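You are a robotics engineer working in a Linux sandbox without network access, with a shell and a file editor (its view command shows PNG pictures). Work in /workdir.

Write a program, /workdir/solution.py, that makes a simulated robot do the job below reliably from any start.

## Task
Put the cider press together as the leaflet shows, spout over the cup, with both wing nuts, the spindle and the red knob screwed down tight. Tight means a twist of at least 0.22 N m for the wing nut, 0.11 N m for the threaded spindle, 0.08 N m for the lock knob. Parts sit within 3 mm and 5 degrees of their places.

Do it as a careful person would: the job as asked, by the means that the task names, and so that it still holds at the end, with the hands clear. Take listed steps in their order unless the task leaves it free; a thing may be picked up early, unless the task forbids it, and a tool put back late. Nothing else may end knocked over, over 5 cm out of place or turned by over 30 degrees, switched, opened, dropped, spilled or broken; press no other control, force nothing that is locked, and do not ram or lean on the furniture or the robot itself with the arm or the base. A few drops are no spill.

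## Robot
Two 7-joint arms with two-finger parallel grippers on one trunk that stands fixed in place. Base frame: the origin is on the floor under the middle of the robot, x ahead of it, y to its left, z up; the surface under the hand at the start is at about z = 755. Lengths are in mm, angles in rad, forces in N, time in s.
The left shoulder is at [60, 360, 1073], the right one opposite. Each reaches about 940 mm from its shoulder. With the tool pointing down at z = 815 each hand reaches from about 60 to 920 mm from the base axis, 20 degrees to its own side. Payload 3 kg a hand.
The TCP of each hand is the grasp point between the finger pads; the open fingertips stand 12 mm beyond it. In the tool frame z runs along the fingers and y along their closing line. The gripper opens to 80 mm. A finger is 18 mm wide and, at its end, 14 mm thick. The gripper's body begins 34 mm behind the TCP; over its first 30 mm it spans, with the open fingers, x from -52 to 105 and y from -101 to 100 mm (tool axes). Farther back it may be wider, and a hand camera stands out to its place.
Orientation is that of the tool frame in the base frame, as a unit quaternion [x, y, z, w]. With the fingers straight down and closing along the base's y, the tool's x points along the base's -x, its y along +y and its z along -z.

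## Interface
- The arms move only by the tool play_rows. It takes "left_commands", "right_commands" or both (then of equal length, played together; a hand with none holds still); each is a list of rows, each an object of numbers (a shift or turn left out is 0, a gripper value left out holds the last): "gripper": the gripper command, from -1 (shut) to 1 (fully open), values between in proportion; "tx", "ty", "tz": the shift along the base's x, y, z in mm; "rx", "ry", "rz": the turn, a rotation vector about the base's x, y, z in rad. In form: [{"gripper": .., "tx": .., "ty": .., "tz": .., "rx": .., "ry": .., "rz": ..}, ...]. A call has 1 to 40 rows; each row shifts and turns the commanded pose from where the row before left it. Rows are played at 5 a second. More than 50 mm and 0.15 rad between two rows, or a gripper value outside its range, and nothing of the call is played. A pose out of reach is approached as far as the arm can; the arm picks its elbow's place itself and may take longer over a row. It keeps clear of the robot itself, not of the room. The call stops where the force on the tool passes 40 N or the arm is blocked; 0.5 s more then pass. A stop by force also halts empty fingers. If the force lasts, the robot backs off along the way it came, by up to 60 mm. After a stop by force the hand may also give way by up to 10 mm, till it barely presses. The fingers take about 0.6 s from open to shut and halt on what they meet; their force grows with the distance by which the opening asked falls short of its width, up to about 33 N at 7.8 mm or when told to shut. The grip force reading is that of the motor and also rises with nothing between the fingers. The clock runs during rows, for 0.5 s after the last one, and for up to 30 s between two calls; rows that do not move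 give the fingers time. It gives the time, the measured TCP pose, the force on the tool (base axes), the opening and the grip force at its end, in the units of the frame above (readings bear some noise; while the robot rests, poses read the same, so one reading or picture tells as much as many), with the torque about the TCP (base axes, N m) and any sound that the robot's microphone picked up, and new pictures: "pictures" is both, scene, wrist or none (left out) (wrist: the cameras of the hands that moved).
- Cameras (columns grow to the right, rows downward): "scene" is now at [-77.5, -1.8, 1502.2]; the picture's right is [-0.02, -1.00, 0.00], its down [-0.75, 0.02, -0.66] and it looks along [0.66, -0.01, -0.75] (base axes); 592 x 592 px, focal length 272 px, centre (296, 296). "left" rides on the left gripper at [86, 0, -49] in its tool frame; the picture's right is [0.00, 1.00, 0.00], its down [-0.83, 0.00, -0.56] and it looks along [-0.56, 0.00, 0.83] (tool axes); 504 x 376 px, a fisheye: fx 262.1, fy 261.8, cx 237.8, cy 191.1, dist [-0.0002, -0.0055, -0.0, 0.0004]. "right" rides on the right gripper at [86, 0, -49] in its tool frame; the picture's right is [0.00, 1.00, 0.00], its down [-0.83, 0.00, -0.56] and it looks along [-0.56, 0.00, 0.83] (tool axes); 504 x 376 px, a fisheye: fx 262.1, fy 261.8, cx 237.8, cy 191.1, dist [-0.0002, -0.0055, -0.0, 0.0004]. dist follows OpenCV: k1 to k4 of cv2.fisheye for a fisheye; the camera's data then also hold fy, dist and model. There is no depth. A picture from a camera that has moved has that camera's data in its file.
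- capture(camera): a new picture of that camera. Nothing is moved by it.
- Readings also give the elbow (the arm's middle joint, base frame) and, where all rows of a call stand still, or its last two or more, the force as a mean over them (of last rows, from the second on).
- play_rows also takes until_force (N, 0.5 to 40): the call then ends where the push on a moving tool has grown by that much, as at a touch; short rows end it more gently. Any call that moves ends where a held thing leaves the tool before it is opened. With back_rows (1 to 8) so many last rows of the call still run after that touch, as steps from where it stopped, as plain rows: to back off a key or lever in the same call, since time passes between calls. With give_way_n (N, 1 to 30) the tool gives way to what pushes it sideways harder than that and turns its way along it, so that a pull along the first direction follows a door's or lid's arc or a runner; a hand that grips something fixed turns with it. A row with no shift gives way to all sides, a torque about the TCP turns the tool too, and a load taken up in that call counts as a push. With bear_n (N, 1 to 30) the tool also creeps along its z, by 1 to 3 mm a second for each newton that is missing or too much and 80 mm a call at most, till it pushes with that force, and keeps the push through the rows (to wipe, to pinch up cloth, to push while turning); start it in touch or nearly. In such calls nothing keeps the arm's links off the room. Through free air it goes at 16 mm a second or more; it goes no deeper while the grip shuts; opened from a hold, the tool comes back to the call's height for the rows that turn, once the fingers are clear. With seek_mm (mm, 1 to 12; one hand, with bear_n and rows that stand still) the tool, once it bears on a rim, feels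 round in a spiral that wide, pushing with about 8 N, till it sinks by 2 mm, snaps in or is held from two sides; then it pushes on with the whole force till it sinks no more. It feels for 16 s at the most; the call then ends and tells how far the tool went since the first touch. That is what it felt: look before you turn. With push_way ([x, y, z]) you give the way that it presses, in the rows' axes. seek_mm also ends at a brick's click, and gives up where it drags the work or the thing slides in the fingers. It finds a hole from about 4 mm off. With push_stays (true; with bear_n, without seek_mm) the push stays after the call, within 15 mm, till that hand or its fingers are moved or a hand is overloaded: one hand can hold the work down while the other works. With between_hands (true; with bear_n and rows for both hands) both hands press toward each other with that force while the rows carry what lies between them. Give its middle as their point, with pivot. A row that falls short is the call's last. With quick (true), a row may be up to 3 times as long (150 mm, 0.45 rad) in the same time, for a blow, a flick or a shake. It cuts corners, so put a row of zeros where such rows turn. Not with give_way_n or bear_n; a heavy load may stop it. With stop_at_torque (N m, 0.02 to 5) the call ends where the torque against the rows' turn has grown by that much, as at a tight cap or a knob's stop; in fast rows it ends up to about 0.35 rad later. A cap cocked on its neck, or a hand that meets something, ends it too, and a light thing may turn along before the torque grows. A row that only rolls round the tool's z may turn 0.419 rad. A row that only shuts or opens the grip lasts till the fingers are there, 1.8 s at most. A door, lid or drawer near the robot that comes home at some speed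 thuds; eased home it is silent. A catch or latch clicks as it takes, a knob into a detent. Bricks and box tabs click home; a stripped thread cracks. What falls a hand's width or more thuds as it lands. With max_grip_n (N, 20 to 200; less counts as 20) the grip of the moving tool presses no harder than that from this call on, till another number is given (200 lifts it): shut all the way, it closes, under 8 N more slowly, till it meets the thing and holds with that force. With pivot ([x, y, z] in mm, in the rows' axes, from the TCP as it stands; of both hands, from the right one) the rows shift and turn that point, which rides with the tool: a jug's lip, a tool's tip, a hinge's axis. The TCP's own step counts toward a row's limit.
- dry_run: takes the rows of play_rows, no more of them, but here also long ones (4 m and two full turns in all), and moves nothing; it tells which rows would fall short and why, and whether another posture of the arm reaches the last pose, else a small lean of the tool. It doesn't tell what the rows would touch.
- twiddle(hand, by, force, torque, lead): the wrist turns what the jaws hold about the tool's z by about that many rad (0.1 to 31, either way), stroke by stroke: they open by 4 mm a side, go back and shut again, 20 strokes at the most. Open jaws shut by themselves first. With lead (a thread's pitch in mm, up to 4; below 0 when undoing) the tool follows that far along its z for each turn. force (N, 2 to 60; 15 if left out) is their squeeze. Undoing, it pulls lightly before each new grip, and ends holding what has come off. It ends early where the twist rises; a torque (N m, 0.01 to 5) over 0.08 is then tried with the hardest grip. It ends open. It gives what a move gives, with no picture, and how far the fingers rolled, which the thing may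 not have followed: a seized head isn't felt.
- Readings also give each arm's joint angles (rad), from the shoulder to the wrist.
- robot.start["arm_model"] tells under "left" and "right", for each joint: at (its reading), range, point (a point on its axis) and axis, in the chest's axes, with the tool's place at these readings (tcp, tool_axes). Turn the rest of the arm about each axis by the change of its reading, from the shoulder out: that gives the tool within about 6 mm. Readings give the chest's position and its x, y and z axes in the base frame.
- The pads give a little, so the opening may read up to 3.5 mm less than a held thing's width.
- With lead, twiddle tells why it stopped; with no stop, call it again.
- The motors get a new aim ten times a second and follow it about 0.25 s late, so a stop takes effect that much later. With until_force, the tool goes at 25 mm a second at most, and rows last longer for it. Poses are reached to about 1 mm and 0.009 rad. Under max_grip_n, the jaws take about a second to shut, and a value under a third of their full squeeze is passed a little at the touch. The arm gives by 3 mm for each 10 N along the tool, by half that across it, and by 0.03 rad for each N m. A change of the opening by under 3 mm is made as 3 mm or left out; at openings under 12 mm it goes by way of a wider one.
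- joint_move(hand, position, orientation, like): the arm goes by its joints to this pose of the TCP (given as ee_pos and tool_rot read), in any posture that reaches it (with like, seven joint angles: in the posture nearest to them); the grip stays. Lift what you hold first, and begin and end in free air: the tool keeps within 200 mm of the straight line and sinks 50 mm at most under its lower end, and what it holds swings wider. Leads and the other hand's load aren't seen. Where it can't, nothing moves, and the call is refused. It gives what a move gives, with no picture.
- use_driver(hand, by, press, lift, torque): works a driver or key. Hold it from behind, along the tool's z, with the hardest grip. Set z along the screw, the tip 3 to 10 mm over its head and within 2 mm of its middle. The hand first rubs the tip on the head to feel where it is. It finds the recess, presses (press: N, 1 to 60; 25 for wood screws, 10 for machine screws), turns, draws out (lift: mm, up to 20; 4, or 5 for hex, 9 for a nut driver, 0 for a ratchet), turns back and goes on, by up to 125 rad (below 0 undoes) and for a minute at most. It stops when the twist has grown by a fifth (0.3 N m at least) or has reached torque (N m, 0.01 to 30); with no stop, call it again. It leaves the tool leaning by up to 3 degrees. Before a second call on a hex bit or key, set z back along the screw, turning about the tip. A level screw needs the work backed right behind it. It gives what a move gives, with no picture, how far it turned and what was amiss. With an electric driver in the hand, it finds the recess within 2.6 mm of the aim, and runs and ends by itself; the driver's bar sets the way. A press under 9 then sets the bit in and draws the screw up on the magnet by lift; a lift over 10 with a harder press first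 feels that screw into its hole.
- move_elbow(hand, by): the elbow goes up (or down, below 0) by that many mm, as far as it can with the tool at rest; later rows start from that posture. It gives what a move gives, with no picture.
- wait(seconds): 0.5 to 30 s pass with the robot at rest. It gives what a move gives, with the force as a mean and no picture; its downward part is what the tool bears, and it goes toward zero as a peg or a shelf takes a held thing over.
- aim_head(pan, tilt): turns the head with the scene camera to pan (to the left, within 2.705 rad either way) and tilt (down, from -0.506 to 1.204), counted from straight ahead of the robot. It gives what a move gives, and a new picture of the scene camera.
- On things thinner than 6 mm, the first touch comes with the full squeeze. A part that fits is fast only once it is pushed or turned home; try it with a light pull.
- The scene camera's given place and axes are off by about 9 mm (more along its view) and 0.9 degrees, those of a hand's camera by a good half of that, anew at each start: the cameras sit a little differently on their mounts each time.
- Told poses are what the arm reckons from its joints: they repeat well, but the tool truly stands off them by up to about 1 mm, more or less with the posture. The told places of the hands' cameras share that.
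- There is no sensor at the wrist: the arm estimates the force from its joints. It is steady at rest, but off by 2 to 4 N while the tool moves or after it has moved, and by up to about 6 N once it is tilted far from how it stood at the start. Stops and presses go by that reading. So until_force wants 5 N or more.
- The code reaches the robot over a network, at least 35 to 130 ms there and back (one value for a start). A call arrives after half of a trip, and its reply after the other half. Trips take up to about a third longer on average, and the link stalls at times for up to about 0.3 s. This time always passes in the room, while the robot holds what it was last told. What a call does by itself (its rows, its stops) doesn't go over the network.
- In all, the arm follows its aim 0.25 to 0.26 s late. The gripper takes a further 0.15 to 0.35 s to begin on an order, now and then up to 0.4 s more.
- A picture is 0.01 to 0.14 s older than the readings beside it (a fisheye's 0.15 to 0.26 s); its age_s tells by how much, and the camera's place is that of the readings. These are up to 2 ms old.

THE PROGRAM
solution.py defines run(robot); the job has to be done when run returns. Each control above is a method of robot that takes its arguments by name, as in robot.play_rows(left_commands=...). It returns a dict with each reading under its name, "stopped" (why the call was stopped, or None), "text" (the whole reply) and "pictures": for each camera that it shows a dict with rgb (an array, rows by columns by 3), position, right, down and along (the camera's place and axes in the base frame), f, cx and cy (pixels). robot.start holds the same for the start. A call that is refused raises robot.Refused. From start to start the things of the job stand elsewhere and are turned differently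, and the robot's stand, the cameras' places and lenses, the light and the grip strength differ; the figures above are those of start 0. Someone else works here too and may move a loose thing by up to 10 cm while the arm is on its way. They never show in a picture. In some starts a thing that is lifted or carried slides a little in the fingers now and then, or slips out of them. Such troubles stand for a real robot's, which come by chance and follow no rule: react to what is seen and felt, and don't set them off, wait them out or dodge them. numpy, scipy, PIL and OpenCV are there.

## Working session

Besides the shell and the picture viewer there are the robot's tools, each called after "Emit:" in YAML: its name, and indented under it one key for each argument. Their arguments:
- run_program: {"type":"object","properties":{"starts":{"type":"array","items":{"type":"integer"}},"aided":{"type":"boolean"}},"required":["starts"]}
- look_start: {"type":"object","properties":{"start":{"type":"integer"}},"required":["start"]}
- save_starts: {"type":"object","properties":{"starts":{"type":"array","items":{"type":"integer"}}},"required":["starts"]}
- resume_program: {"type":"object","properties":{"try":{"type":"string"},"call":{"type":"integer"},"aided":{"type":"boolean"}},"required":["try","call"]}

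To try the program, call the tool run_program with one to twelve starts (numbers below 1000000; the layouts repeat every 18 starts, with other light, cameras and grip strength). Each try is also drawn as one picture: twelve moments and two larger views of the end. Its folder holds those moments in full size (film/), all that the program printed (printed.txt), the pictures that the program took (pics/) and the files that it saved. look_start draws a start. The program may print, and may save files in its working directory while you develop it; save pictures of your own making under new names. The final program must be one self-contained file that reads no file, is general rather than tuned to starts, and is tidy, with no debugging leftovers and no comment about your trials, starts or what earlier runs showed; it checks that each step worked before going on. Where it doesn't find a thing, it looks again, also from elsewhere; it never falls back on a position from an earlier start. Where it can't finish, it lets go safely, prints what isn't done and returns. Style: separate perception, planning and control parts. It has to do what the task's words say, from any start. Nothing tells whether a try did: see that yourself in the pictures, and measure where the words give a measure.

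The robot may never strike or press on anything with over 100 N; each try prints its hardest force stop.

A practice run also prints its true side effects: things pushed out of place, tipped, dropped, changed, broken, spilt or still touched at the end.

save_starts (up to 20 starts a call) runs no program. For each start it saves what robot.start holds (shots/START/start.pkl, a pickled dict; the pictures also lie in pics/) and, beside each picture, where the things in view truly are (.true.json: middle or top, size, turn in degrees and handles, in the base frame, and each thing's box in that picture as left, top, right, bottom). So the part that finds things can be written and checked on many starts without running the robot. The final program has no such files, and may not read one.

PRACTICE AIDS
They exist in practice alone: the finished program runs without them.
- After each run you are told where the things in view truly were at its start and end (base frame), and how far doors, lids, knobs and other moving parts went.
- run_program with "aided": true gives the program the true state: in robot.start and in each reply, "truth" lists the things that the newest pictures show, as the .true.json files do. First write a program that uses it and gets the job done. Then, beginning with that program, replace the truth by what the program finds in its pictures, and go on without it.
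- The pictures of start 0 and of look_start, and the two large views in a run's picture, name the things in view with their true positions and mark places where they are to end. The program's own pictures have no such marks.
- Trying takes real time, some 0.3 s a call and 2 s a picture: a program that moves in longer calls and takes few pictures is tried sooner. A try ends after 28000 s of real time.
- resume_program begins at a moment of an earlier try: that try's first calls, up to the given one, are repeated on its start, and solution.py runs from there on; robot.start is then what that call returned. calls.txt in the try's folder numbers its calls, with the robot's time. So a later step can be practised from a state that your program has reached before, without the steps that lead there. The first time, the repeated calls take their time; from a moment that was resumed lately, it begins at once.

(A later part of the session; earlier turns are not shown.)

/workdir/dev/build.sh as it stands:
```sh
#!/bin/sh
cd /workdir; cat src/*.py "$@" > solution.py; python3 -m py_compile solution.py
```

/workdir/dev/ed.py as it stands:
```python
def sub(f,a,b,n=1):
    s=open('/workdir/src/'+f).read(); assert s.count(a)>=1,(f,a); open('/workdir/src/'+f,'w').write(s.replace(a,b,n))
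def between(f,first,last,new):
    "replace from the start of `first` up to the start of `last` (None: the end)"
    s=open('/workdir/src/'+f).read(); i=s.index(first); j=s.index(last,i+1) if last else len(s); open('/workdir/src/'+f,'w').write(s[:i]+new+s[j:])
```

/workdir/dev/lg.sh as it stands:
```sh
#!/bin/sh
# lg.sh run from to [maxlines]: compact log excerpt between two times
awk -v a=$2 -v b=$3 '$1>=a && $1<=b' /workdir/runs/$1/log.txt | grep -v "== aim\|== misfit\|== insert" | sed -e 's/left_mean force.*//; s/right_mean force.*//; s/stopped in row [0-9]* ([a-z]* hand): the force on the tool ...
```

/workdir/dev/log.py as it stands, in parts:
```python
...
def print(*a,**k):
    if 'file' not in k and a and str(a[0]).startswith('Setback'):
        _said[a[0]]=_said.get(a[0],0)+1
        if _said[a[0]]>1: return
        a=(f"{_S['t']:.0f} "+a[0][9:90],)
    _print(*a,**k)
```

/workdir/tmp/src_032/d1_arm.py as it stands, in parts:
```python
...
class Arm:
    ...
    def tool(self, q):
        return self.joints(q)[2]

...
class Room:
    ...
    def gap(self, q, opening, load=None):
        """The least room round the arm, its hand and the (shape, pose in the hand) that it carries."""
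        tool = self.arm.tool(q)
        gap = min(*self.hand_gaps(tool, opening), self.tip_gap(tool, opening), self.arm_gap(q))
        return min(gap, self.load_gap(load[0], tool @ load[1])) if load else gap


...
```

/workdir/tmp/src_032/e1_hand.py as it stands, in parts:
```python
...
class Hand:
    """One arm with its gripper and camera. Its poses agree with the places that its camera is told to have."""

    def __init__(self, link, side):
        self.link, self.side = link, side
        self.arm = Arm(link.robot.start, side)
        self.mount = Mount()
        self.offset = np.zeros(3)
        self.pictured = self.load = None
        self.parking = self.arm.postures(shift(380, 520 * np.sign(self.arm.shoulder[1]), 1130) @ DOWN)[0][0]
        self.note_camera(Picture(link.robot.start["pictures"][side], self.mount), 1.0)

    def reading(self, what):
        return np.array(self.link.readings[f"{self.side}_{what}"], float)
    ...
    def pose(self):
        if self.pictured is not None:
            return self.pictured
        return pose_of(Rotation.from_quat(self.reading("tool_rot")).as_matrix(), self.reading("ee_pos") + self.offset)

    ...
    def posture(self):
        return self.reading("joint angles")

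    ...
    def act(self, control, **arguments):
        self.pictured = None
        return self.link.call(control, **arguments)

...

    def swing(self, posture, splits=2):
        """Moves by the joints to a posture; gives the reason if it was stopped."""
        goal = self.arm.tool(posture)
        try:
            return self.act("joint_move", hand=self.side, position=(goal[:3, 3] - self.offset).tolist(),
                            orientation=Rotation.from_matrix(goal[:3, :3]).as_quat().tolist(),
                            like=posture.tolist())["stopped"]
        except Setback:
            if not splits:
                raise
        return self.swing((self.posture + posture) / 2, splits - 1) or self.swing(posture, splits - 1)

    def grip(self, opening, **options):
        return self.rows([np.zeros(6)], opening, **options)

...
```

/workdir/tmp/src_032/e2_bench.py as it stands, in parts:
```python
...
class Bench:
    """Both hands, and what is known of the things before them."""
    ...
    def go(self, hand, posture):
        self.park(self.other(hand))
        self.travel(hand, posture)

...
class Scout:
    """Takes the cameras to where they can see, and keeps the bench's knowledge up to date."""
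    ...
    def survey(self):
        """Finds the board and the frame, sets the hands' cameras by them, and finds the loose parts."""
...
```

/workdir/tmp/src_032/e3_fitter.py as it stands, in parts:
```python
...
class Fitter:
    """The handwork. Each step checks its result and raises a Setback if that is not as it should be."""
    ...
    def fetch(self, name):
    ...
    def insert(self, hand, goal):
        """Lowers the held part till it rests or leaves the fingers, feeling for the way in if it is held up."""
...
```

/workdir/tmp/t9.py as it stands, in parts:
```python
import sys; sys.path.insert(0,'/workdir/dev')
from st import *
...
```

```bash
cd /workdir; python3 - <<'E'
import re,glob,numpy as np
for f in sorted(glob.glob('runs/032_*/log.txt')):
    last={}; n=0; ex=np.zeros(3,int)
    for l in open(f):
        m=re.search(r'^\s*([\d.]+)\s+#\d+ join (\w).*Q\[([^\]]*)\]',l)
        if m:
            q=np.array(m.group(3).split(','),float); h=m.group(2); n+=1
            if h in last:
                d=abs(q-last[h])
                for i,lim in enumerate(([9,9,9,9,.35,9,9],[.8,.8,.8,.8,.35,.8,9],[.8,.8,.8,.8,.35,.8,1.7])): ex[i]+=int((d/lim).max())
            last[h]=q
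    print(f,n,ex)
E
python3 - <<'E'
import sys; sys.path.insert(0,'/workdir/dev')
from ed import *
between('e1_hand.py','    def swing(self, posture, splits=2):','        return self.swing((self.posture + posture) / 2, splits - 1) or self.swing(posture, splits - 1)','''    def joint_step(self, posture, splits=2):
        """One move by the joints, halved if it is refused; gives the reason if it was stopped."""
        goal = self.arm.tool(posture)
        try:
            return self.act("joint_move", hand=self.side, position=(goal[:3, 3] - self.offset).tolist(),
                            orientation=Rotation.from_matrix(goal[:3, :3]).as_quat().tolist(),
                            like=posture.tolist())["stopped"]
        except Setback:
            if not splits:
                raise
        return self.joint_step((self.posture + posture) / 2, splits - 1) or self.joint_step(posture, splits - 1)

    def swing(self, posture):
        """Moves all joints evenly to a posture; gives the reason if it was stopped."""
        count = int(np.max(abs(posture - self.posture) / self.LONGEST_STEP)) + 1
        return next(filter(None, map(self.joint_step, np.linspace(self.posture, posture, count + 1)[1:])), None)''')
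sub('e1_hand.py','''is told to have."""

    def __init__(self, link, side):''','''is told to have."""

    LONGEST_STEP = np.array([0.8, 0.8, 0.8, 0.8, 0.35, 0.8, 2.0])  # in a longer joint move the hand may stray

    def __init__(self, link, side):''')
E
cat dev/ed.py; sed -n 125,160p src/e1_hand.py
cat > tmp/x1.py <<'E'

def run(robot):
    np.set_printoptions(precision=2,suppress=True,linewidth=200)
    b=Bench(robot); h=b.hands['left']
    q0=np.array([0.386,0.356,-0.019,2.232,0.009,0.552,1.044]); q1=np.array([1.11,0.62,-0.22,1.71,-1.75,1.23,-0.76])
    r=b.hands['right']; r.swing(r.parking)
    h.grip(39)
    for f,q in ((h.swing,q0),(h.swing,q1),(h.swing,q0),(h.joint_step,q1)):
        s=f(q); R=b.link.readings; print(R['time_s'],s,h.posture,h.pose[:3,3])
E
sh dev/build.sh tmp/x1.py
```

```text
runs/032_start0/log.txt 188 [ 75  92 111]
runs/032_start12/log.txt 111 [37 62 68]
runs/032_start14/log.txt 102 [41 51 59]
runs/032_start15/log.txt 96 [39 48 56]
runs/032_start16/log.txt 137 [57 71 80]
runs/032_start17/log.txt 125 [45 57 73]
runs/032_start3/log.txt 146 [ 94 121 136]
runs/032_start4/log.txt 109 [42 51 62]
runs/032_start5/log.txt 98 [39 54 61]
runs/032_start6/log.txt 377 [ 72 133 190]
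runs/032_start7/log.txt 153 [45 63 82]
runs/032_start8/log.txt 112 [42 51 60]
def sub(f,a,b,n=1):
    s=open('/workdir/src/'+f).read(); assert s.count(a)>=1,(f,a); open('/workdir/src/'+f,'w').write(s.replace(a,b,n))
def between(f,first,last,new):
    "replace from the start of `first` up to the start of `last` (None: the end)"
    s=open('/workdir/src/'+f).read(); i=s.index(first); j=s.index(last,i+1) if last else len(s); open('/workdir/src/'+f,'w').write(s[:i]+new+s[j:])

    def slide(self, by, speed=200.0, **options):
        return self.line(moved(self.pose, by), speed, **options)

    def roll(self, angle, sink=0.0, **options):
        """Turns the upright hand clockwise while it sinks a little."""
        count = int(abs(angle) / 0.4) + 1
        return self.rows([(0, 0, -sink / count, 0, 0, -angle / count)] * count, **options)

    def joint_step(self, posture, splits=2):
        """One move by the joints, halved if it is refused; gives the reason if it was stopped."""
        goal = self.arm.tool(posture)
        try:
            return self.act("joint_move", hand=self.side, position=(goal[:3, 3] - self.offset).tolist(),
                            orientation=Rotation.from_matrix(goal[:3, :3]).as_quat().tolist(),
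                            like=posture.tolist())["stopped"]
        except Setback:
            if not splits:
                raise
        return self.joint_step((self.posture + posture) / 2, splits - 1) or self.joint_step(posture, splits - 1)

    def swing(self, posture):
        """Moves all joints evenly to a posture; gives the reason if it was stopped."""
        count = int(np.max(abs(posture - self.posture) / self.LONGEST_STEP)) + 1
        return next(filter(None, map(self.joint_step, np.linspace(self.posture, posture, count + 1)[1:])), None)        return self.swing((self.posture + posture) / 2, splits - 1) or self.swing(posture, splits - 1)

    def grip(self, opening, **options):
        return self.rows([np.zeros(6)], opening, **options)

    def rest(self, seconds=0.5):
        self.link.call("wait", seconds=seconds)

    def look(self):
        self.rest()
        picture = Picture(self.link.call("capture", camera=self.side)["pictures"][self.side], self.mount, self.opening)
        self.note_camera(picture, 0.3)  File "solution.py", line 1877
    return next(filter(None, map(self.joint_step, np.linspace(self.posture, posture, count + 1)[1:])), None)        return self.swing((self.posture + posture) / 2, splits - 1) or self.swing(posture, splits - 1)
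                                                                                                                    ^^^^^^
SyntaxError: invalid syntax
```

Emit:
run_program:
  starts: [7]
  aided: true

```text
start 7: the program crashed; ended at 0 s after 0 calls; force stops 0; side effects: none; picture: runs/034_start7/film.png
truly, at the start (base frame, mm): enamel juice cup middle [580.0, 145.0, 787.0], turned -90.0 degrees; cup strainer middle [513.0, 240.0, 769.0], turned -12.0 degrees; spouted pan middle [712.0, 190.0, 786.0], turned -90.0 degrees; slatted cage middle [752.0, 335.0, 804.0], turned 163.0 degrees; pressing disc middle [604.0, 347.0, 786.0], turned -128.0 degrees; cross beam middle [770.0, -290.0, 790.0], turned -90.0 degrees; hand wheel middle [670.0, -335.0, 785.0], turned -90.0 degrees; wing nut middle [496.0, -112.0, 763.0], turned -13.0 degrees; wing nut middle [543.0, -185.0, 775.0], turned -172.0 degrees; threaded spindle middle [590.0, -212.0, 778.0], turned 112.0 degrees; lock knob middle [510.0, -253.0, 770.0], turned 44.0 degrees; press frame middle [668.0, -20.0, 877.0], turned -90.0 degrees; cider making board middle [665.0, -20.0, 793.0], turned -90.0 degrees
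truly, at the end (base frame, mm): enamel juice cup middle [580.0, 145.0, 787.0], turned -90.0 degrees; cup strainer middle [513.0, 240.0, 769.0], turned -12.0 degrees; spouted pan middle [712.0, 190.0, 786.0], turned -90.0 degrees; slatted cage middle [752.0, 335.0, 804.0], turned 163.0 degrees; pressing disc middle [604.0, 347.0, 786.0], turned -128.0 degrees; cross beam middle [770.0, -290.0, 790.0], turned -90.0 degrees; hand wheel middle [670.0, -335.0, 785.0], turned -90.0 degrees; wing nut middle [496.0, -112.0, 763.0], turned -13.0 degrees; wing nut middle [543.0, -185.0, 775.0], turned -172.0 degrees; threaded spindle middle [590.0, -212.0, 778.0], turned 112.0 degrees; lock knob middle [510.0, -253.0, 770.0], turned 44.0 degrees; press frame middle [668.0, -20.0, 877.0], turned -90.0 degrees; cider making board middle [665.0, -20.0, 793.0], turned -90.0 degrees
Traceback (most recent call last):
  File "solution.py", line 1877
    return next(filter(None, map(self.joint_step, np.linspace(self.posture, posture, count + 1)[1:])), None)        return self.swing((self.posture + posture) / 2, splits - 1) or self.swing(posture, splits - 1)
                                                                                                                    ^^^^^^
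SyntaxError: invalid syntax
```

```bash
cd /workdir; python3 - <<'E'
import sys; sys.path.insert(0,'/workdir/dev')
from ed import *
sub('e1_hand.py','''), None)        return self.swing((self.posture + posture) / 2, splits - 1) or self.swing(posture, splits - 1)''','''), None)''')
E
sh dev/build.sh tmp/x1.py && echo ok
```

```text
ok
```

Emit:
run_program:
  starts: [7]
  aided: true

```text
start 7: the program ran to its end; ended at 25 s after 16 calls; force stops 0; side effects: none; picture: runs/035_start7/film.png
truly, at the start (base frame, mm): enamel juice cup middle [580.0, 145.0, 787.0], turned -90.0 degrees; cup strainer middle [513.0, 240.0, 769.0], turned -12.0 degrees; spouted pan middle [712.0, 190.0, 786.0], turned -90.0 degrees; slatted cage middle [752.0, 335.0, 804.0], turned 163.0 degrees; pressing disc middle [604.0, 347.0, 786.0], turned -128.0 degrees; cross beam middle [770.0, -290.0, 790.0], turned -90.0 degrees; hand wheel middle [670.0, -335.0, 785.0], turned -90.0 degrees; wing nut middle [496.0, -112.0, 763.0], turned -13.0 degrees; wing nut middle [543.0, -185.0, 775.0], turned -172.0 degrees; threaded spindle middle [590.0, -212.0, 778.0], turned 112.0 degrees; lock knob middle [510.0, -253.0, 770.0], turned 44.0 degrees; press frame middle [668.0, -20.0, 877.0], turned -90.0 degrees; cider making board middle [665.0, -20.0, 793.0], turned -90.0 degrees
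truly, at the end (base frame, mm): enamel juice cup middle [619.0, 60.0, 787.0], turned -87.0 degrees; cup strainer middle [513.0, 240.0, 769.0], turned -12.0 degrees; spouted pan middle [712.0, 190.0, 786.0], turned -90.0 degrees; slatted cage middle [752.0, 335.0, 804.0], turned 163.0 degrees; pressing disc middle [604.0, 347.0, 786.0], turned -128.0 degrees; cross beam middle [770.0, -290.0, 790.0], turned -90.0 degrees; hand wheel middle [670.0, -335.0, 785.0], turned -90.0 degrees; wing nut middle [496.0, -112.0, 763.0], turned -13.0 degrees; wing nut middle [543.0, -185.0, 775.0], turned -172.0 degrees; threaded spindle middle [590.0, -212.0, 778.0], turned 112.0 degrees; lock knob middle [510.0, -253.0, 770.0], turned 44.0 degrees; press frame middle [668.0, -20.0, 877.0], turned -90.0 degrees; cider making board middle [665.0, -20.0, 793.0], turned -90.0 degrees
6.2 None [ 0.38  0.36 -0.01  2.23  0.    0.56  1.05] [571.64 163.53 850.47]
13.8 None [ 1.11  0.62 -0.22  1.71 -1.75  1.23 -0.76] [ 625.74 -112.87 1023.27]
21.5 None [ 0.39  0.36 -0.02  2.23  0.01  0.55  1.04] [571.94 163.13 850.47]
25.5 None [ 1.11  0.62 -0.23  1.71 -1.75  1.23 -0.76] [ 625.74 -112.87 1024.27]
```

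```bash
cd /workdir; cat runs/035_start7/printed.txt
```

```text
6.2 None [ 0.38  0.36 -0.01  2.23  0.    0.56  1.05] [571.64 163.53 850.47]
13.8 None [ 1.11  0.62 -0.22  1.71 -1.75  1.23 -0.76] [ 625.74 -112.87 1023.27]
21.5 None [ 0.39  0.36 -0.02  2.23  0.01  0.55  1.04] [571.94 163.13 850.47]
25.5 None [ 1.11  0.62 -0.23  1.71 -1.75  1.23 -0.76] [ 625.74 -112.87 1024.27]
```

```bash
cd /workdir; for p in 7:345 16:374 6:582 0:553; do s=${p%:*}; n=${p#*:}; echo "--- $p"; grep -E "#($((n-3))|$((n-2))|$((n-1))|$n|$((n+1))|$((n+2))|$((n+3))) " runs/032_start$s/log.txt | sed 's/  */ /g' | cut -c1-330; done; ls runs/035_start7/film
```

```text
--- 7:345
 502.4 #342 play l [ 0. 0. 73.] -> [561.3 138.8 849.7] F[-0.9 1.3 -1.9] Tz0.06 o39.0 q7=1.04 stops so far: 1, the hardest at 40 N
 506.9 #345 join l -> [575. 58. 869.] F[-1.5 1.3 -1.5] Tz0.18 o39.0 q7=-0.47 Q[0.651, 0.75, 0.005, 1.48, -0.38, 1.522, -0.473] stops so far: 2, the hardest at 40 N stopped (left hand): the force on the tool passed its limit at 40 N (the readings are from after the stop); the commanded pose is now the measured one
 507.8 #346 play l [ 0. 0. 22.] -> [573.8 58.4 889.5] F[-5.6 2.3 -4.2] Tz-0.07 o39.0 q7=-0.48 stops so far: 2, the hardest at 40 N
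 508.8 #347 play l [ 0. 0. 22.] -> [575.4 58. 913.1] F[-1.9 0.4 -1.3] Tz0.04 o39.0 q7=-0.50 stops so far: 2, the hardest at 40 N
 509.7 #348 play l [ 0. 0. 22.] -> [575.5 58.1 935. ] F[-1. -0.1 -1.8] Tz0.19 o39.0 q7=-0.51 stops so far: 2, the hardest at 40 N
--- 16:374
 552.5 #372 join r -> [ 635.6 -249.8 885.7] F[ 0.4 -0.9 -3.3] Tz0.04 o39.4 q7=1.36 Q[0.178, 0.328, 0.0, 2.22, 1.07, 0.435, 1.365] stops so far: 1, the hardest at 40 N
 555.5 #373 join r -> [568.2 -83. 955.5] F[-0.6 -1.4 -2. ] Tz0.16 o39.4 q7=0.14 Q[0.49, 0.194, -0.002, 2.168, 0.101, 0.682, 0.145] stops so far: 1, the hardest at 40 N
 557.5 #374 join r -> [601.2 -6.8 889.2] F[-2.9 -1.9 2.4] Tz-0.19 o39.4 q7=-0.71 Q[0.593, 0.611, 0.019, 1.637, -0.147, 1.094, -0.707] stops so far: 2, the hardest at 40 N stopped (right hand): the force on the tool passed its limit at 40 N (the readings are from after the stop); the commanded pose is now the measured on
 558.5 #375 play r [ 0. 0. 22.] -> [600.9 -7.4 910.6] F[-0.5 -0.9 -1.4] Tz0.08 o39.4 q7=-0.72 stops so far: 2, the hardest at 40 N
 559.5 #376 play r [ 0. 0. 22.] -> [600.8 -7.6 932.8] F[-1.8 -0.6 -1.4] Tz0.09 o39.4 q7=-0.72 stops so far: 2, the hardest at 40 N
 560.5 #377 play r [ 0. 0. 22.] -> [601.2 -7.2 954.7] F[-1.9 -0.7 -2.1] Tz0.19 o39.4 q7=-0.73 stops so far: 2, the hardest at 40 N
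--- 6:582
 850.3 #581 join r -> [ 653.7 -372.3 925.6] F[ 0.6 -2.3 -1.1] Tz0.21 o10.9 q7=1.02 Q[-0.162, 0.279, 0.038, 2.19, 1.283, 0.688, 1.021] stops so far: 2, the hardest at 40 N
 853.0 #582 join r -> [ 602.1 -250.9 884. ] F[-0.1 -0.5 -0.9] Tz0.03 o10.9 q7=0.30 Q[-0.009, 0.724, 0.148, 1.504, 0.159, 1.669, 0.297] the right wrist leant on something, up to 41 N stops so far: 3, the hardest at 40 N stopped (right hand): the force on the tool passed its limit at 40 N (the readings are from after the stop); th
 854.0 #583 play r [ 0. 0. 22.] -> [ 602.4 -250.8 906.2] F[ 1.9 -0.1 -0.4] Tz-0.01 o10.9 q7=0.30 stops so far: 3, the hardest at 40 N
 854.9 #584 play r [ 0. 0. 22.] -> [ 602.3 -250.5 927.6] F[ 1.6 0.3 -0.7] Tz0.11 o10.9 q7=0.31 stops so far: 3, the hardest at 40 N
 855.9 #585 play r [ 0. 0. 22.] -> [ 602.5 -251.3 949.7] F[-0.7 0.8 0.6] Tz0.31 o10.9 q7=0.32 stops so far: 3, the hardest at 40 N
--- 0:553
 887.8 #552 join l -> [276.2 62.7 920.7] F[-1.1 0.4 -1.1] Tz0.05 o39.0 q7=-2.46 Q[0.684, -0.323, 0.314, 2.908, -0.028, 0.401, -2.463] stops so far: 1, the hardest at 40 N
 892.1 #553 join l -> [277.5 120.4 908.8] F[-2.9 -1.3 -2.6] Tz-0.27 o39.0 q7=0.21 Q[0.337, 0.222, 0.377, 2.321, 0.134, 1.548, 0.208] the left wrist leant on something, up to 22 N stops so far: 2, the hardest at 40 N stopped (left hand): the arm was blocked (hand on something outside); the commanded pose is now the measured one
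 893.1 #554 play l [ 0. 0. 22.] -> [278.4 120.5 930.8] F[-0.6 -2.7 -3.9] Tz-0.3 o39.0 q7=0.21 the left wrist leant on something, up to 8 N stops so far: 2, the hardest at 40 N
 894.1 #555 play l [ 0. 0. 22.] -> [278.4 120.6 952.7] F[-2.9 -1.7 -4.3] Tz-0.49 o39.0 q7=0.20 stops so far: 2, the hardest at 40 N
 897.4 #556 join l -> [ 377.6 137. 1115.3] F[-2.4 1.3 0.2] Tz0.4 o39.0 q7=0.66 Q[0.014, -0.377, 0.016, 2.873, 1.752, 1.71, 0.66] stops so far: 2, the hardest at 40 N
00_0s.png
01_0s.png
02_6s.png
03_6s.png
04_12s.png
05_12s.png
06_18s.png
07_18s.png
08_25s.png
09_25s.png
10_25s.png
11_25s.png
```

```bash
cd /workdir; cat > tmp/x1.py <<'E'

def run(robot):
    np.set_printoptions(precision=2,suppress=True,linewidth=200)
    b=Bench(robot); sc=Scout(b); f=Fitter(b,sc); h=b.hands['left']
    sc.SEARCH_ORDER=("pan","beam","cage","cup","knob")
    sc.survey()
    st=b.stances; b.stances=lambda n:[s for s in st(n) if s.side=='left']
    f.fetch('knob'); print(b.link.readings['time_s'],h.opening)
    q0=np.array([0.386,0.356,-0.019,2.232,0.009,0.552,1.044]); q1=np.array([1.11,0.62,-0.22,1.71,-1.75,1.23,-0.76])
    room=b.room(h); print([round(room.gap(q,h.opening,h.load.body)) for q in np.linspace(q0,q1,12)])
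    b.go(h,q0)
    for fn,q in ((h.swing,q1),(h.swing,q0),(h.joint_step,q1),(h.swing,q0),(h.joint_step,q1)):
        s=fn(q); R=b.link.readings; print(R['time_s'],s,h.posture,h.pose[:3,3],h.opening)
        if s: break
E
sh dev/build.sh tmp/x1.py && echo ok
```

```text
ok
```

Emit:
run_program:
  starts: [7]
  aided: true

```text
start 7: the program ran to its end; ended at 128 s after 72 calls; force stops 1, the hardest at 40 N; side effects: press knob is still touched; picture: runs/036_start7/film.png
truly, at the start (base frame, mm): enamel juice cup middle [580.0, 145.0, 787.0], turned -90.0 degrees; cup strainer middle [513.0, 240.0, 769.0], turned -12.0 degrees; spouted pan middle [712.0, 190.0, 786.0], turned -90.0 degrees; slatted cage middle [752.0, 335.0, 804.0], turned 163.0 degrees; pressing disc middle [604.0, 347.0, 786.0], turned -128.0 degrees; cross beam middle [770.0, -290.0, 790.0], turned -90.0 degrees; hand wheel middle [670.0, -335.0, 785.0], turned -90.0 degrees; wing nut middle [496.0, -112.0, 763.0], turned -13.0 degrees; wing nut middle [543.0, -185.0, 775.0], turned -172.0 degrees; threaded spindle middle [590.0, -212.0, 778.0], turned 112.0 degrees; lock knob middle [510.0, -253.0, 770.0], turned 44.0 degrees; press frame middle [668.0, -20.0, 877.0], turned -90.0 degrees; cider making board middle [665.0, -20.0, 793.0], turned -90.0 degrees
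truly, at the end (base frame, mm): enamel juice cup middle [580.0, 145.0, 787.0], turned -90.0 degrees; cup strainer middle [513.0, 240.0, 769.0], turned -12.0 degrees; spouted pan middle [712.0, 190.0, 786.0], turned -90.0 degrees; slatted cage middle [752.0, 335.0, 804.0], turned 163.0 degrees; pressing disc middle [604.0, 347.0, 786.0], turned -128.0 degrees; cross beam middle [770.0, -290.0, 790.0], turned -90.0 degrees; hand wheel middle [670.0, -335.0, 785.0], turned -90.0 degrees; wing nut middle [496.0, -112.0, 763.0], turned -13.0 degrees; wing nut middle [543.0, -185.0, 775.0], turned -172.0 degrees; threaded spindle middle [590.0, -212.0, 778.0], turned 113.0 degrees; lock knob middle [585.0, 104.0, 855.0], turned 2.0 degrees; cider making board middle [665.0, -20.0, 793.0], turned -90.0 degrees; press frame middle [674.0, -25.0, 877.0], turned -93.0 degrees
108.5 28.2
[20, 19, 19, 23, 32, 30, 36, 60, 50, 39, 60, 60]
118.8 None [ 1.1   0.62 -0.21  1.71 -1.76  1.24 -0.76] [ 626.01 -114.07 1023.68] 28.2
125.7 None [ 0.4   0.36 -0.03  2.23  0.02  0.56  1.03] [571.91 163.93 850.08] 28.2
128.4 stopped (left hand): the force on the tool passed its limit at 40 N (the readings are from after the stop); the commanded pose is now the measured one [ 0.48  0.67  0.04  1.59 -0.2   1.38 -0.27] [587.81 100.13 863.38] 28.2
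```

```bash
cd /workdir; cat > dev/ins.py <<'E'
import re,glob,sys,numpy as np
num=lambda s: np.array(s.replace(',',' ').split(),float)
for f in sorted(sum([glob.glob(f'/workdir/runs/{a}*/log.txt') for a in sys.argv[2:]],[])):
    L=open(f).read().split('\n'); out=[]
    for i,l in enumerate(L):
        m=re.search(r'== insert (%s)[ 12]* \(call'%sys.argv[1],l)
        if not m: continue
        aim=[x for x in L[max(i-8,0):i] if '   aim' in x][-1]; a=num(re.search(r'aim \[([^\]]*)\]',aim).group(1))
        prev=[x for x in L[max(i-14,0):i] if re.search(r'#\d+ (play|join)',x)][-1]; p0=num(re.search(r'-> \[([^\]]*)\]',prev).group(1))
        s=''; j=i+1; first=True
        while '#' in L[j] and 'play' in L[j] and j<i+8:
            p=num(re.search(r'-> \[([^\]]*)\]',L[j]).group(1)); F=num(re.search(r' F\[([^\]]*)\]',L[j]).group(1))
            if 'until_force' in L[j]:
                d=num(re.search(r'play \w \[([^\]]*)\]',L[j]).group(1))
                if first: goal=p0[2]+d[2]+5; first=False
                s+=f" {p[2]-goal:+.1f}{'T' if 'force on the tool' in L[j] else ''}F{F[2]:.0f}"
            elif 'seek' in L[j]: s+=f" seek{p[2]-goal:+.1f}"
            j+=1
        mis=[x for x in L[j:j+25] if '   misfit' in x][:1]; tr=[x for x in L[j:j+25] if 'track '+m.group(1) in x][:1]
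        out.append(f"a{a[0]:.1f},{a[1]:.1f}{s} m{mis[0].split()[2] if mis else '-'} t{re.search(r'tilt(.*?) ',tr[0]).group(1) if tr and 'tilt' in tr[0] else ''}")
    print(f.split('/')[-2],' | '.join(out))
E
python3 dev/ins.py nut 031 032; python3 dev/ins.py knob 031 032;  python3 dev/ins.py spindle 032
```

```text
031_start0 a-0.1,0.4 +2.1TF2 m1.0 t0 | a0.3,-0.5 +2.6TF-0 seek-0.8 m- t
031_start1 a-0.3,0.1 +0.7TF2 m0.4 t0 | a-0.5,-0.2 +1.8TF-2 m0.8 t0
031_start10 a0.1,-0.2 +1.7TF-2 m0.5 t0 | a-0.3,0.4 +0.3TF2 m0.7 t0
031_start13 a0.2,0.2 +1.9TF-3 m0.4 t0 | a0.8,0.5 +0.0TF0 m0.4 t0
031_start14 
031_start16 
031_start17 
031_start2 a-0.2,-0.2 +0.2TF-4 m0.2 t0 | a0.4,0.8 +1.9TF-3 m0.4 t0
031_start3 a-0.0,-0.5 +0.9TF1 m0.3 t0 | a-0.4,-0.3 +2.1TF3 m0.3 t0
031_start4 
031_start6 a-0.1,-0.3 +0.9TF1 m0.4 t0 | a-0.0,-0.1 +1.2TF-1 m- t
031_start9 a0.7,-0.0 +1.1TF-1 m0.6 t0
032_start0 a0.1,0.1 +1.9TF-2 m0.5 t0 | a0.1,0.2 +1.9TF-2 m0.9 t0
032_start12 a-0.5,0.8 +2.2TF1 m0.6 t0 | a0.2,1.1 -0.1TF-0 m1.5 t0
032_start14 a0.2,0.2 -0.4TF2 m0.4 t0 | a0.4,-0.5 +0.9TF4 m0.3 t0
032_start15 a-0.4,-0.2 +1.0TF3 m0.3 t0 | a-0.1,-0.3 -4.1F1 m0.6 t0
032_start16 a0.0,-0.3 -1.8TF3 m0.6 t0 | a-0.0,-0.1 +1.2TF0 m2.4 t0
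032_start17 a-0.5,-0.0 +1.9TF3 m0.6 t0 | a-0.1,-0.7 +3.7TF1 m0.8 t0
032_start3 a-0.3,0.3 +2.7TF-0 m0.6 t0 | a-0.2,0.3 +1.1TF3 m0.6 t0
032_start4 a0.2,-0.1 +1.8TF-4 m0.8 t0 | a0.3,-0.6 +1.8TF-6 m0.2 t0
032_start5 a-0.2,-0.1 +0.5TF3 m0.3 t0 | a0.2,-0.2 +1.8TF3 m1.0 t0
032_start6 a0.2,-0.2 +3.1TF-1 m0.5 t0 | a-0.5,-0.4 +0.7TF1 m1.6 t0
032_start7 a0.2,0.4 +4.2TF-0 m3.2 t8
032_start8 a0.2,-0.1 +2.5TF2 m0.3 t0 | a0.4,-0.2 +2.1TF1 m1.4 t0
031_start0 
031_start1 
031_start10 
031_start13 a0.3,0.6 +1.4TF2 m0.9 t0
031_start14 
031_start16 
031_start17 
031_start2 
031_start3 
031_start4 
031_start6 
031_start9 
032_start0 a-0.2,0.2 +2.3TF0 m1.1 t0
032_start12 a-0.3,0.2 +0.9TF-0 m1.4 t0
032_start14 a-0.1,-0.3 +2.1TF2 m1.5 t0
032_start15 a0.1,0.2 +0.3TF2 m1.3 t0
032_start16 a0.5,-0.4 +0.0TF-1 m0.8 t0
032_start17 a-0.1,-0.4 -1.1TF0 m0.9 t0
032_start3 a0.2,0.1 +0.1TF-2 m0.7 t0
032_start4 a-0.1,-0.2 +1.0TF1 m1.2 t0
032_start5 a0.2,0.1 +1.1TF2 m1.6 t0
032_start6 a-0.6,0.6 +0.9TF4 minf t121
032_start7 
032_start8 a0.2,0.1 +0.4TF2 m1.1 t0
032_start0 a0.1,-0.3 +28.7TF-2 seek+1.1 m0.7 t0
032_start12 a-0.2,-0.0 +0.8TF2 m0.5 t0
032_start14 a0.3,-0.2 +1.4TF-4 m1.0 t0
032_start15 a0.2,-0.3 +1.2TF1 m1.0 t0
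032_start16 a-0.5,-0.4 +1.2TF-5 m1.1 t0
032_start17 a0.2,0.3 +40.3TF3 seek+0.2 m1.9 t0
032_start3 a-0.3,-0.0 +1.0TF0 m0.4 t0
032_start4 a-0.2,-0.4 +1.2TF-10 m0.9 t0
032_start5 a-0.3,0.3 +0.6TF1 m0.5 t0
032_start6 a0.0,-0.2 +0.9TF1 m0.8 t0
032_start7 
032_start8 a-0.5,0.0 +0.2TF3 m0.4 t0
```

```bash
cd /workdir; python3 - <<'E'
import pickle
s=pickle.load(open('runs/032_start6/snap_100.pkl','rb')); print(s['truth'][:2], s['t'])
E
grep -n "== seat knob" runs/032_start6/log.txt; t=$(grep "== seat knob" runs/032_start6/log.txt | head -1 | awk '{print int($1)}'); sh dev/lg.sh 032_start6 $((t-3)) $((t+30)) 60 200; cat dev/v.py
```

```text
[{'name': 'enamel juice cup', 'centre': [660.0, -120.0, 799.0], 'size': [50.0, 50.0, 40.0], 'yaw': -107.0, 'tilt': 0, 'foot_top_z': [779.0, 819.0]}, {'name': 'cup strainer', 'centre': [661.0, -120.0, 815.0], 'size': [56.0, 56.0, 26.0], 'yaw': -104.0, 'tilt': 0, 'foot_top_z': [802.0, 828.0]}] 761.8
813:1080.1 == seat knob (call 741)
1077.5 #738 play r -> [557.9 -174.1 779.1] F[0. 0.4 2.4] Tz-0.06 o28.4 
1079.0 #739 play r [0. 0. 85.] -> [558. -175.3 864.3] F[1.3 -0.6 2.4] Tz0.07 o28.4 stops so far: 3, the hardest at 40 N
1080.1 [195] held knob p[138] [560.1 -174.1 856.2] y3.7 t0.3 c0.6 e0.65 s0.8 err[3.1 0.9 1.2] tilt0
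1080.1 == seat knob (call 741)
1081.9 #742 join r -> [601.4 -169.7 1045.2] F[3.1 1.6 0.3] Tz-0.05 o28.4 Q[0.185, 0.105, 0.161, 2.007, -0.03, 1.035, -2.281] stops so far: 3, the hardest at 40 N
1084.0 #743 join r -> [750.2 -118.8 1078.6] F[1.1 1.3 1.3] Tz0.01 o28.4 Q[0.253, 0.621, 0.127, 1.155, -0.077, 1.372, -1.979] stops so far: 3, the hardest at 40 N
1085.1 [196] held knob p[139] [751.5 -119.2 1071.2] y-30.4 t0.3 c0.6 e0.57 s0.8 err[2.5 -1.2 1.2] tilt0
1085.1 [197] press frame p[139] [718.2 -119.4 877.4] y0.1 t0.0 c1.2 e0.45 s0.3 err[0.2 0.6 0.4] tilt0
1085.1 [198] track beam p[139] [752.2 -119. 971.5] y0.0 t0.0 c0.8 e0.60 s0.6 err[2.2 0. -0.5] tilt0
1085.1 aim [0.7 0.1 -25.7] [0.3 0.1 0.] held [1.3 0.2 23.1] [-0.7 -0.1 -100.]
1086.6 #746 play r [0.7 0.1 -13.7] -> [750.6 -119.2 1065.6] F[1.6 -0.4 2.1] Tz-0.06 o28.4 stops so far: 3, the hardest at 40 N
1087.6 [199] held knob p[140] [752. -119.1 1057.6] y-30.5 t0.8 c0.6 e0.58 s0.8 err[2. -1.1 0.6] tilt0
1087.6 [200] press frame p[140] [718.2 -119.4 877.3] y0.1 t0.0 c1.4 e0.49 s0.3 err[0.2 0.6 0.3] tilt0
1087.6 [201] track beam p[140] [752.1 -118.6 971.4] y0.0 t0.0 c0.8 e0.60 s0.6 err[2.1 0.4 -0.6] tilt0
1087.6 aim [-0. 0.6 -12.2] [-0.3 -0.7 -0.] held [0.9 0.3 23.2] [1. -0.4 -100.]
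1089.1 #749 play r [-0. 0.6 -4.2] R [-0.3 -0.7 -0.] -> [750.8 -118.3 1061.4] F[1. -0.2 1.9] Tz0.01 o28.4 stops so far: 3, the hardest at 40 N
1090.2 [202] held knob p[141] [752.4 -118.2 1053.3] y-30.5 t0.1 c0.7 e0.64 s0.8 err[2.4 -1.2 0.3] tilt1
1090.2 [203] press frame p[141] [718.2 -119.3 877.2] y0.1 t0.0 c1.2 e0.46 s0.2 err[0.2 0.7 0.2] tilt0
1090.2 [204] track beam p[141] [752. -117.8 971.3] y0.0 t0.0 c0.9 e0.64 s0.6 err[2. 1.2 -0.7] tilt0
1090.2 aim [-0.4 0.4 -8.] [-0.1 -0. -0.] held [1.3 0.2 23.] [0.4 -0.5 -100.]
1091.5 #752 play r [-0.4 0.4 -2.] -> [750.9 -118.3 1059.7] F[0.8 -0.7 2.2] Tz0.02 o28.4 stops so far: 3, the hardest at 40 N
1092.5 [205] held knob p[142] [752.7 -118.4 1052.2] y-30.5 t0.1 c0.7 e0.63 s0.8 err[2.7 -1.4 1.2] tilt1
1092.5 [206] press frame p[142] [718.3 -119.3 877.3] y0.0 t0.0 c1.5 e0.45 s0.3 err[0.3 0.7 0.3] tilt0
1092.5 [207] track beam p[142] [752.1 -117.7 971.4] y0.0 t0.0 c1.0 e0.64 s0.6 err[2.1 1.3 -0.6] tilt0
1092.5 aim [-0.6 0.6 -6.8] [0.1 0. 0.] held [1.4 0.1 23.] [0.2 -0.7 -100.]
1093.8 #755 play r [-0.6 0.6 -2.3] -> [749.6 -117. 1057.4] F[1. -0.4 3.3] Tz-0.05 o28.4 stops so far: 3, the hardest at 40 N
1094.9 #756 play r [0. 0. -9.2] until_force -> [749.6 -116.9 1054.1] F[2.5 0.2 4.2] Tz-0.05 o28.4 stops so far: 3, the hardest at 40 N TOUCH
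1096.0 #757 play r -> [749.5 -116.9 1054.1] F[2.3 0.1 3.8] Tz-0.04 o44.6 
1097.2 #758 play r [-0.4 0.1 55.] -> [749.6 -117.5 1108.5] F[-0.4 2.2 -1.2] Tz-0.16 o44.6 stops so far: 3, the hardest at 40 N
1098.2 [208] press frame p[143] [718.2 -119.5 877.4] y0.1 t0.0 c1.1 e0.51 s0.3 err[0.2 0.5 0.4] tilt0
1098.2 [209] track knob p[143] [752. -117.5 1041.3] y-30.4 t0.1 c0.4 e0.19 s0.9 err[10. -18.5 14.3] tilt121
1098.2 misfit inf mm inf deg
1101.2 #761 join r -> [741.2 -136.6 1153.1] F[0.9 0.3 0.7] Tz-0.01 o44.6 Q[0.3, 0.579, 0.028, 1.03, -0.014, 1.532, -0.723] stops so far: 3, the hardest at 40 N
1105.3 #764 join r -> [733.4 -107.8 1154.4] F[1.3 0.8 1.6] Tz0.11 o44.6 Q[0.374, 0.59, -0.023, 1.009, 0.009, 1.539, 0.881] stops so far: 3, the hardest at 40 N
1106.4 [210] press frame p[143, 144, 145] [718. -119.4 877.1] y0.1 t0.1 c1.3 e0.49 s0.4 err[0. 0.6 0.1] tilt0
1106.4 [211] track knob p[143, 144, 145] [751.7 -117.4 1040.9] y-31.6 t0.5 c0.2 e0.19 s0.9 err[9.7 -18.4 13.9] tilt121
1106.4 misfit inf mm inf deg
1106.4 SETBACK the knob is not in its place
1106.4 == recover (call 766)
1108.3 #767 play r -> [733.5 -108. 1154.1] F[1.5 0.6 1.6] Tz0.11 o44.6 
1108.3 == fetch knob (call 767)
1109.2 #768 join r -> [743.2 -114. 1137.8] F[1.2 1.9 3.] Tz0.07 o44.6 Q[0.361, 0.616, -0.024, 1.009, 0.012, 1.513, 0.866] stops so far: 3, the hardest at 40 N
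import sys; sys.path.insert(0,'/workdir/dev')
from lib import *
# v.py size run:k[c] ...   (c = crop)
size=int(sys.argv[1]); ims=[];lab=[]
for a in sys.argv[2:]:
    if ':' in a: run,a=a.split(':'); run=glob.glob(f'/workdir/runs/{run.replace("/","_start")}')[0].split('/')[-1]; S=seen(run)
    k=int(a.rstrip('c')); B=entry_bodies(S,k)
    for p in seen_pics(run,S[k])[-2:]:
        ims.append(overlay(p,B,crop=len(B)-1 if a.endswith('c') and B else None,size=size,spacing=4,pad=30)); lab.append(f"{run[4:]} {k} {S[k]['name']}")
sheet(ims,max(1,1400//size),labels=lab)
```

```bash
cd /workdir; sed -n 1,60p dev/lib.py | cut -c1-220; cat tmp/t5.py | head -30
```

```text
import glob,pickle,sys,time,json,os
for _f in sorted(glob.glob('/workdir/src/*.py')):
    exec(compile(open(_f).read(),_f,'exec'))
np.set_printoptions(precision=2,suppress=True,linewidth=200)
def snaps(run):
    return [pickle.load(open(f,'rb')) for f in sorted(glob.glob(glob.glob(f'/workdir/runs/{run}*')[0]+'/snap_*.pkl'))]
def ortho(pic,plane,w,h,s,grid=10):
    "plane: pose; image x = plane x, image up = plane y"
    xs=(np.arange(int(w*s))+.5)/s-w/2; ys=h/2-(np.arange(int(h*s))+.5)/s
    P=np.stack(list(np.meshgrid(xs,ys))+[np.zeros((len(ys),len(xs)))],-1)
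    uv=pic.project(carry(plane,P)).astype(np.float32)
    im=cv2.remap(pic.rgb,uv[...,0],uv[...,1],cv2.INTER_CUBIC)[...,::-1].copy()
    im=(255*(im/255.)**.75).astype(np.uint8)
    if grid:
        for x in np.arange(-(w//2//grid)*grid,w/2,grid):
            for y in np.arange(-(h//2//grid)*grid,h/2,grid):
                cv2.circle(im,(int((x+w/2)*s),int((h/2-y)*s)),1 if (x or y) else 3,(255,255,0),-1)
    return im
def overlay(pic,bodies,sc=3,crop=None,pad=12,size=None,spacing=2.5):
    uvs=[]
    for i,(sh,T) in enumerate(bodies):
        p=visible_edges(sh,T,pic,pic.blockers+[b for j,b in enumerate(bodies) if j!=i],spacing=spacing,most=1500).points
        uvs.append(pic.project(carry(T,p)))
    uv=np.concatenate(uvs) if uvs else np.zeros((0,2))
    x0,y0,x1,y1=0,0,*pic.size
    if crop is not None and len(uvs[crop]):
        x0,y0=np.maximum(uvs[crop].min(0)-pad,0).astype(int); x1,y1=np.minimum(uvs[crop].max(0)+pad,pic.size).astype(int)
    if size: sc=size/max(x1-x0,y1-y0)
    im=cv2.resize(pic.rgb[y0:y1,x0:x1,::-1],None,fx=sc,fy=sc,interpolation=cv2.INTER_CUBIC)
    im=(255*(im/255.)**.75).astype(np.uint8)
    for u in uv:
        q=((u-(x0,y0)+.5)*sc-.5)
        cv2.circle(im,(int(round(q[0])),int(round(q[1]))),1 if sc>2.2 else 0,(0,255,0),-1)
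    return im[::-1,::-1].copy() if pic.bend is not None else im
def sheet(ims,cols,name='a.png',labels=None):
    H=max(i.shape[0] for i in ims);W=max(i.shape[1] for i in ims)
    ims=[cv2.copyMakeBorder(i,0,H-i.shape[0],0,W-i.shape[1],0) for i in ims]
    for k,i in enumerate(ims):
        if labels: cv2.putText(i,str(labels[k]),(3,14),0,0.5,(0,255,255),1)
    while len(ims)%cols: ims.append(np.zeros_like(ims[0]))
    cv2.imwrite('/workdir/tmp/'+name,np.vstack([np.hstack(ims[i:i+cols]) for i in range(0,len(ims),cols)]))
FRAMES=[(418,-20),(668,-120),(768,-20),(718,30),(718,-120),(768,30),(718,-120),(668,-20),(668,-70),(768,-20),(768,80),(618,-20),(718,30),(718,30),(668,-70),(668,-20),(718,-20),(618,80)]
def dataset(n):
    d=[x for x in glob.glob(f'/workdir/runs/02[23]_start{n}')][0]
    S=[pickle.load(open(f,'rb')) for f in sorted(glob.glob(d+'/snap_*.pkl'))]
    M={'left':Mount(),'right':Mount()}; P=[]; tr={}
    for s in S:
        p=Picture(s['pic'],M[s['hand']]); p.side=s['hand']; p.tag=s['tag']; p.tool=p.told@inverse(CAMERA_ON_TOOL); p.opening=s['read'][s['hand']+'_opening']
        p.blockers=[(hand_shape(p.opening),p.tool)]; P.append(p)
        for t in s['truth'] or []: tr[(t['name'],tuple(t['centre']))]=t
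    return M,P,list(tr.values())
RUNS=[0,1,2,4,5,6,7,8,10,12,13,14,15,16,17]
def loaded(n):
    cal=pickle.load(open('/workdir/tmp/cal.pkl','rb')); M,P,tr=dataset(n)
    for side in M: M[side].error=cal[n,side][0]
    return M,P,tr,pickle.load(open('/workdir/tmp/poses.pkl','rb'))[n]
def seen(run): return pickle.load(open(f'/workdir/runs/{run}/seen.pkl','rb'))
def seen_pics(run,e):
    P=[]
    for n,(err,white) in zip(e['pics'],e['mounts']):
# re-run logged finds with the present code
import sys; sys.path.insert(0,'/workdir/dev')
from lib import *
TN={'cup':'juice cup','beam':'cross beam','frame':'press frame'}
def err(name,pose,truth):
    k=kind_of(name); c=carry(pose,SHAPES[k].middle); ts=[t for t in truth or [] if TN.get(k,k) in t['name']]
    if not ts: return np.full(3,np.nan),0
    t=min(ts,key=lambda t:norm(t['centre']-c)); return c-t['centre'],t['tilt']
if __name__=='__main__':
  label,kinds=sys.argv[1],sys.argv[2].split(',')
  for n in sys.argv[3:]:
    run=f'031_start{n}'; S=seen(run); cnt=0
    for k,e in enumerate(S):
        if e['label']!=label or (kind_of(e['name']) not in kinds and kinds!=['all']) or len(e['pics'])>4 or cnt>=int(os.environ.get('MAX',4)): continue
        cnt+=1; P=seen_pics(run,e); t0=time.time()
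        m=find_part(e['name'],P,e['things'],*e['args']) if label=='find' else find_held(e['name'],P[0],e['things'],*e['args'])
        def show(pose):
            if pose is None: return 'None'
            d,t=err(e['name'],pose,P[-1].truth); return f"{np.round(d,1)} t{tilt_of(pose)/DEG:.0f}/{t}"
        new=m and m.pose
        ch=(new is None)!=(e['pose'] is None) or (new is not None and (difference(kind_of(e['name']),new,e['pose'])[0]>1.5 or difference(kind_of(e['name']),new,e['pose'])[1]>.15))
        if ch or os.environ.get('ALL'): print(n,k,e['name'],show(e['pose']),'=>',show(new),m and f'c{m.colour:.1f} e{m.edges:.2f}',f'{time.time()-t0:.1f}s',flush=True)
```

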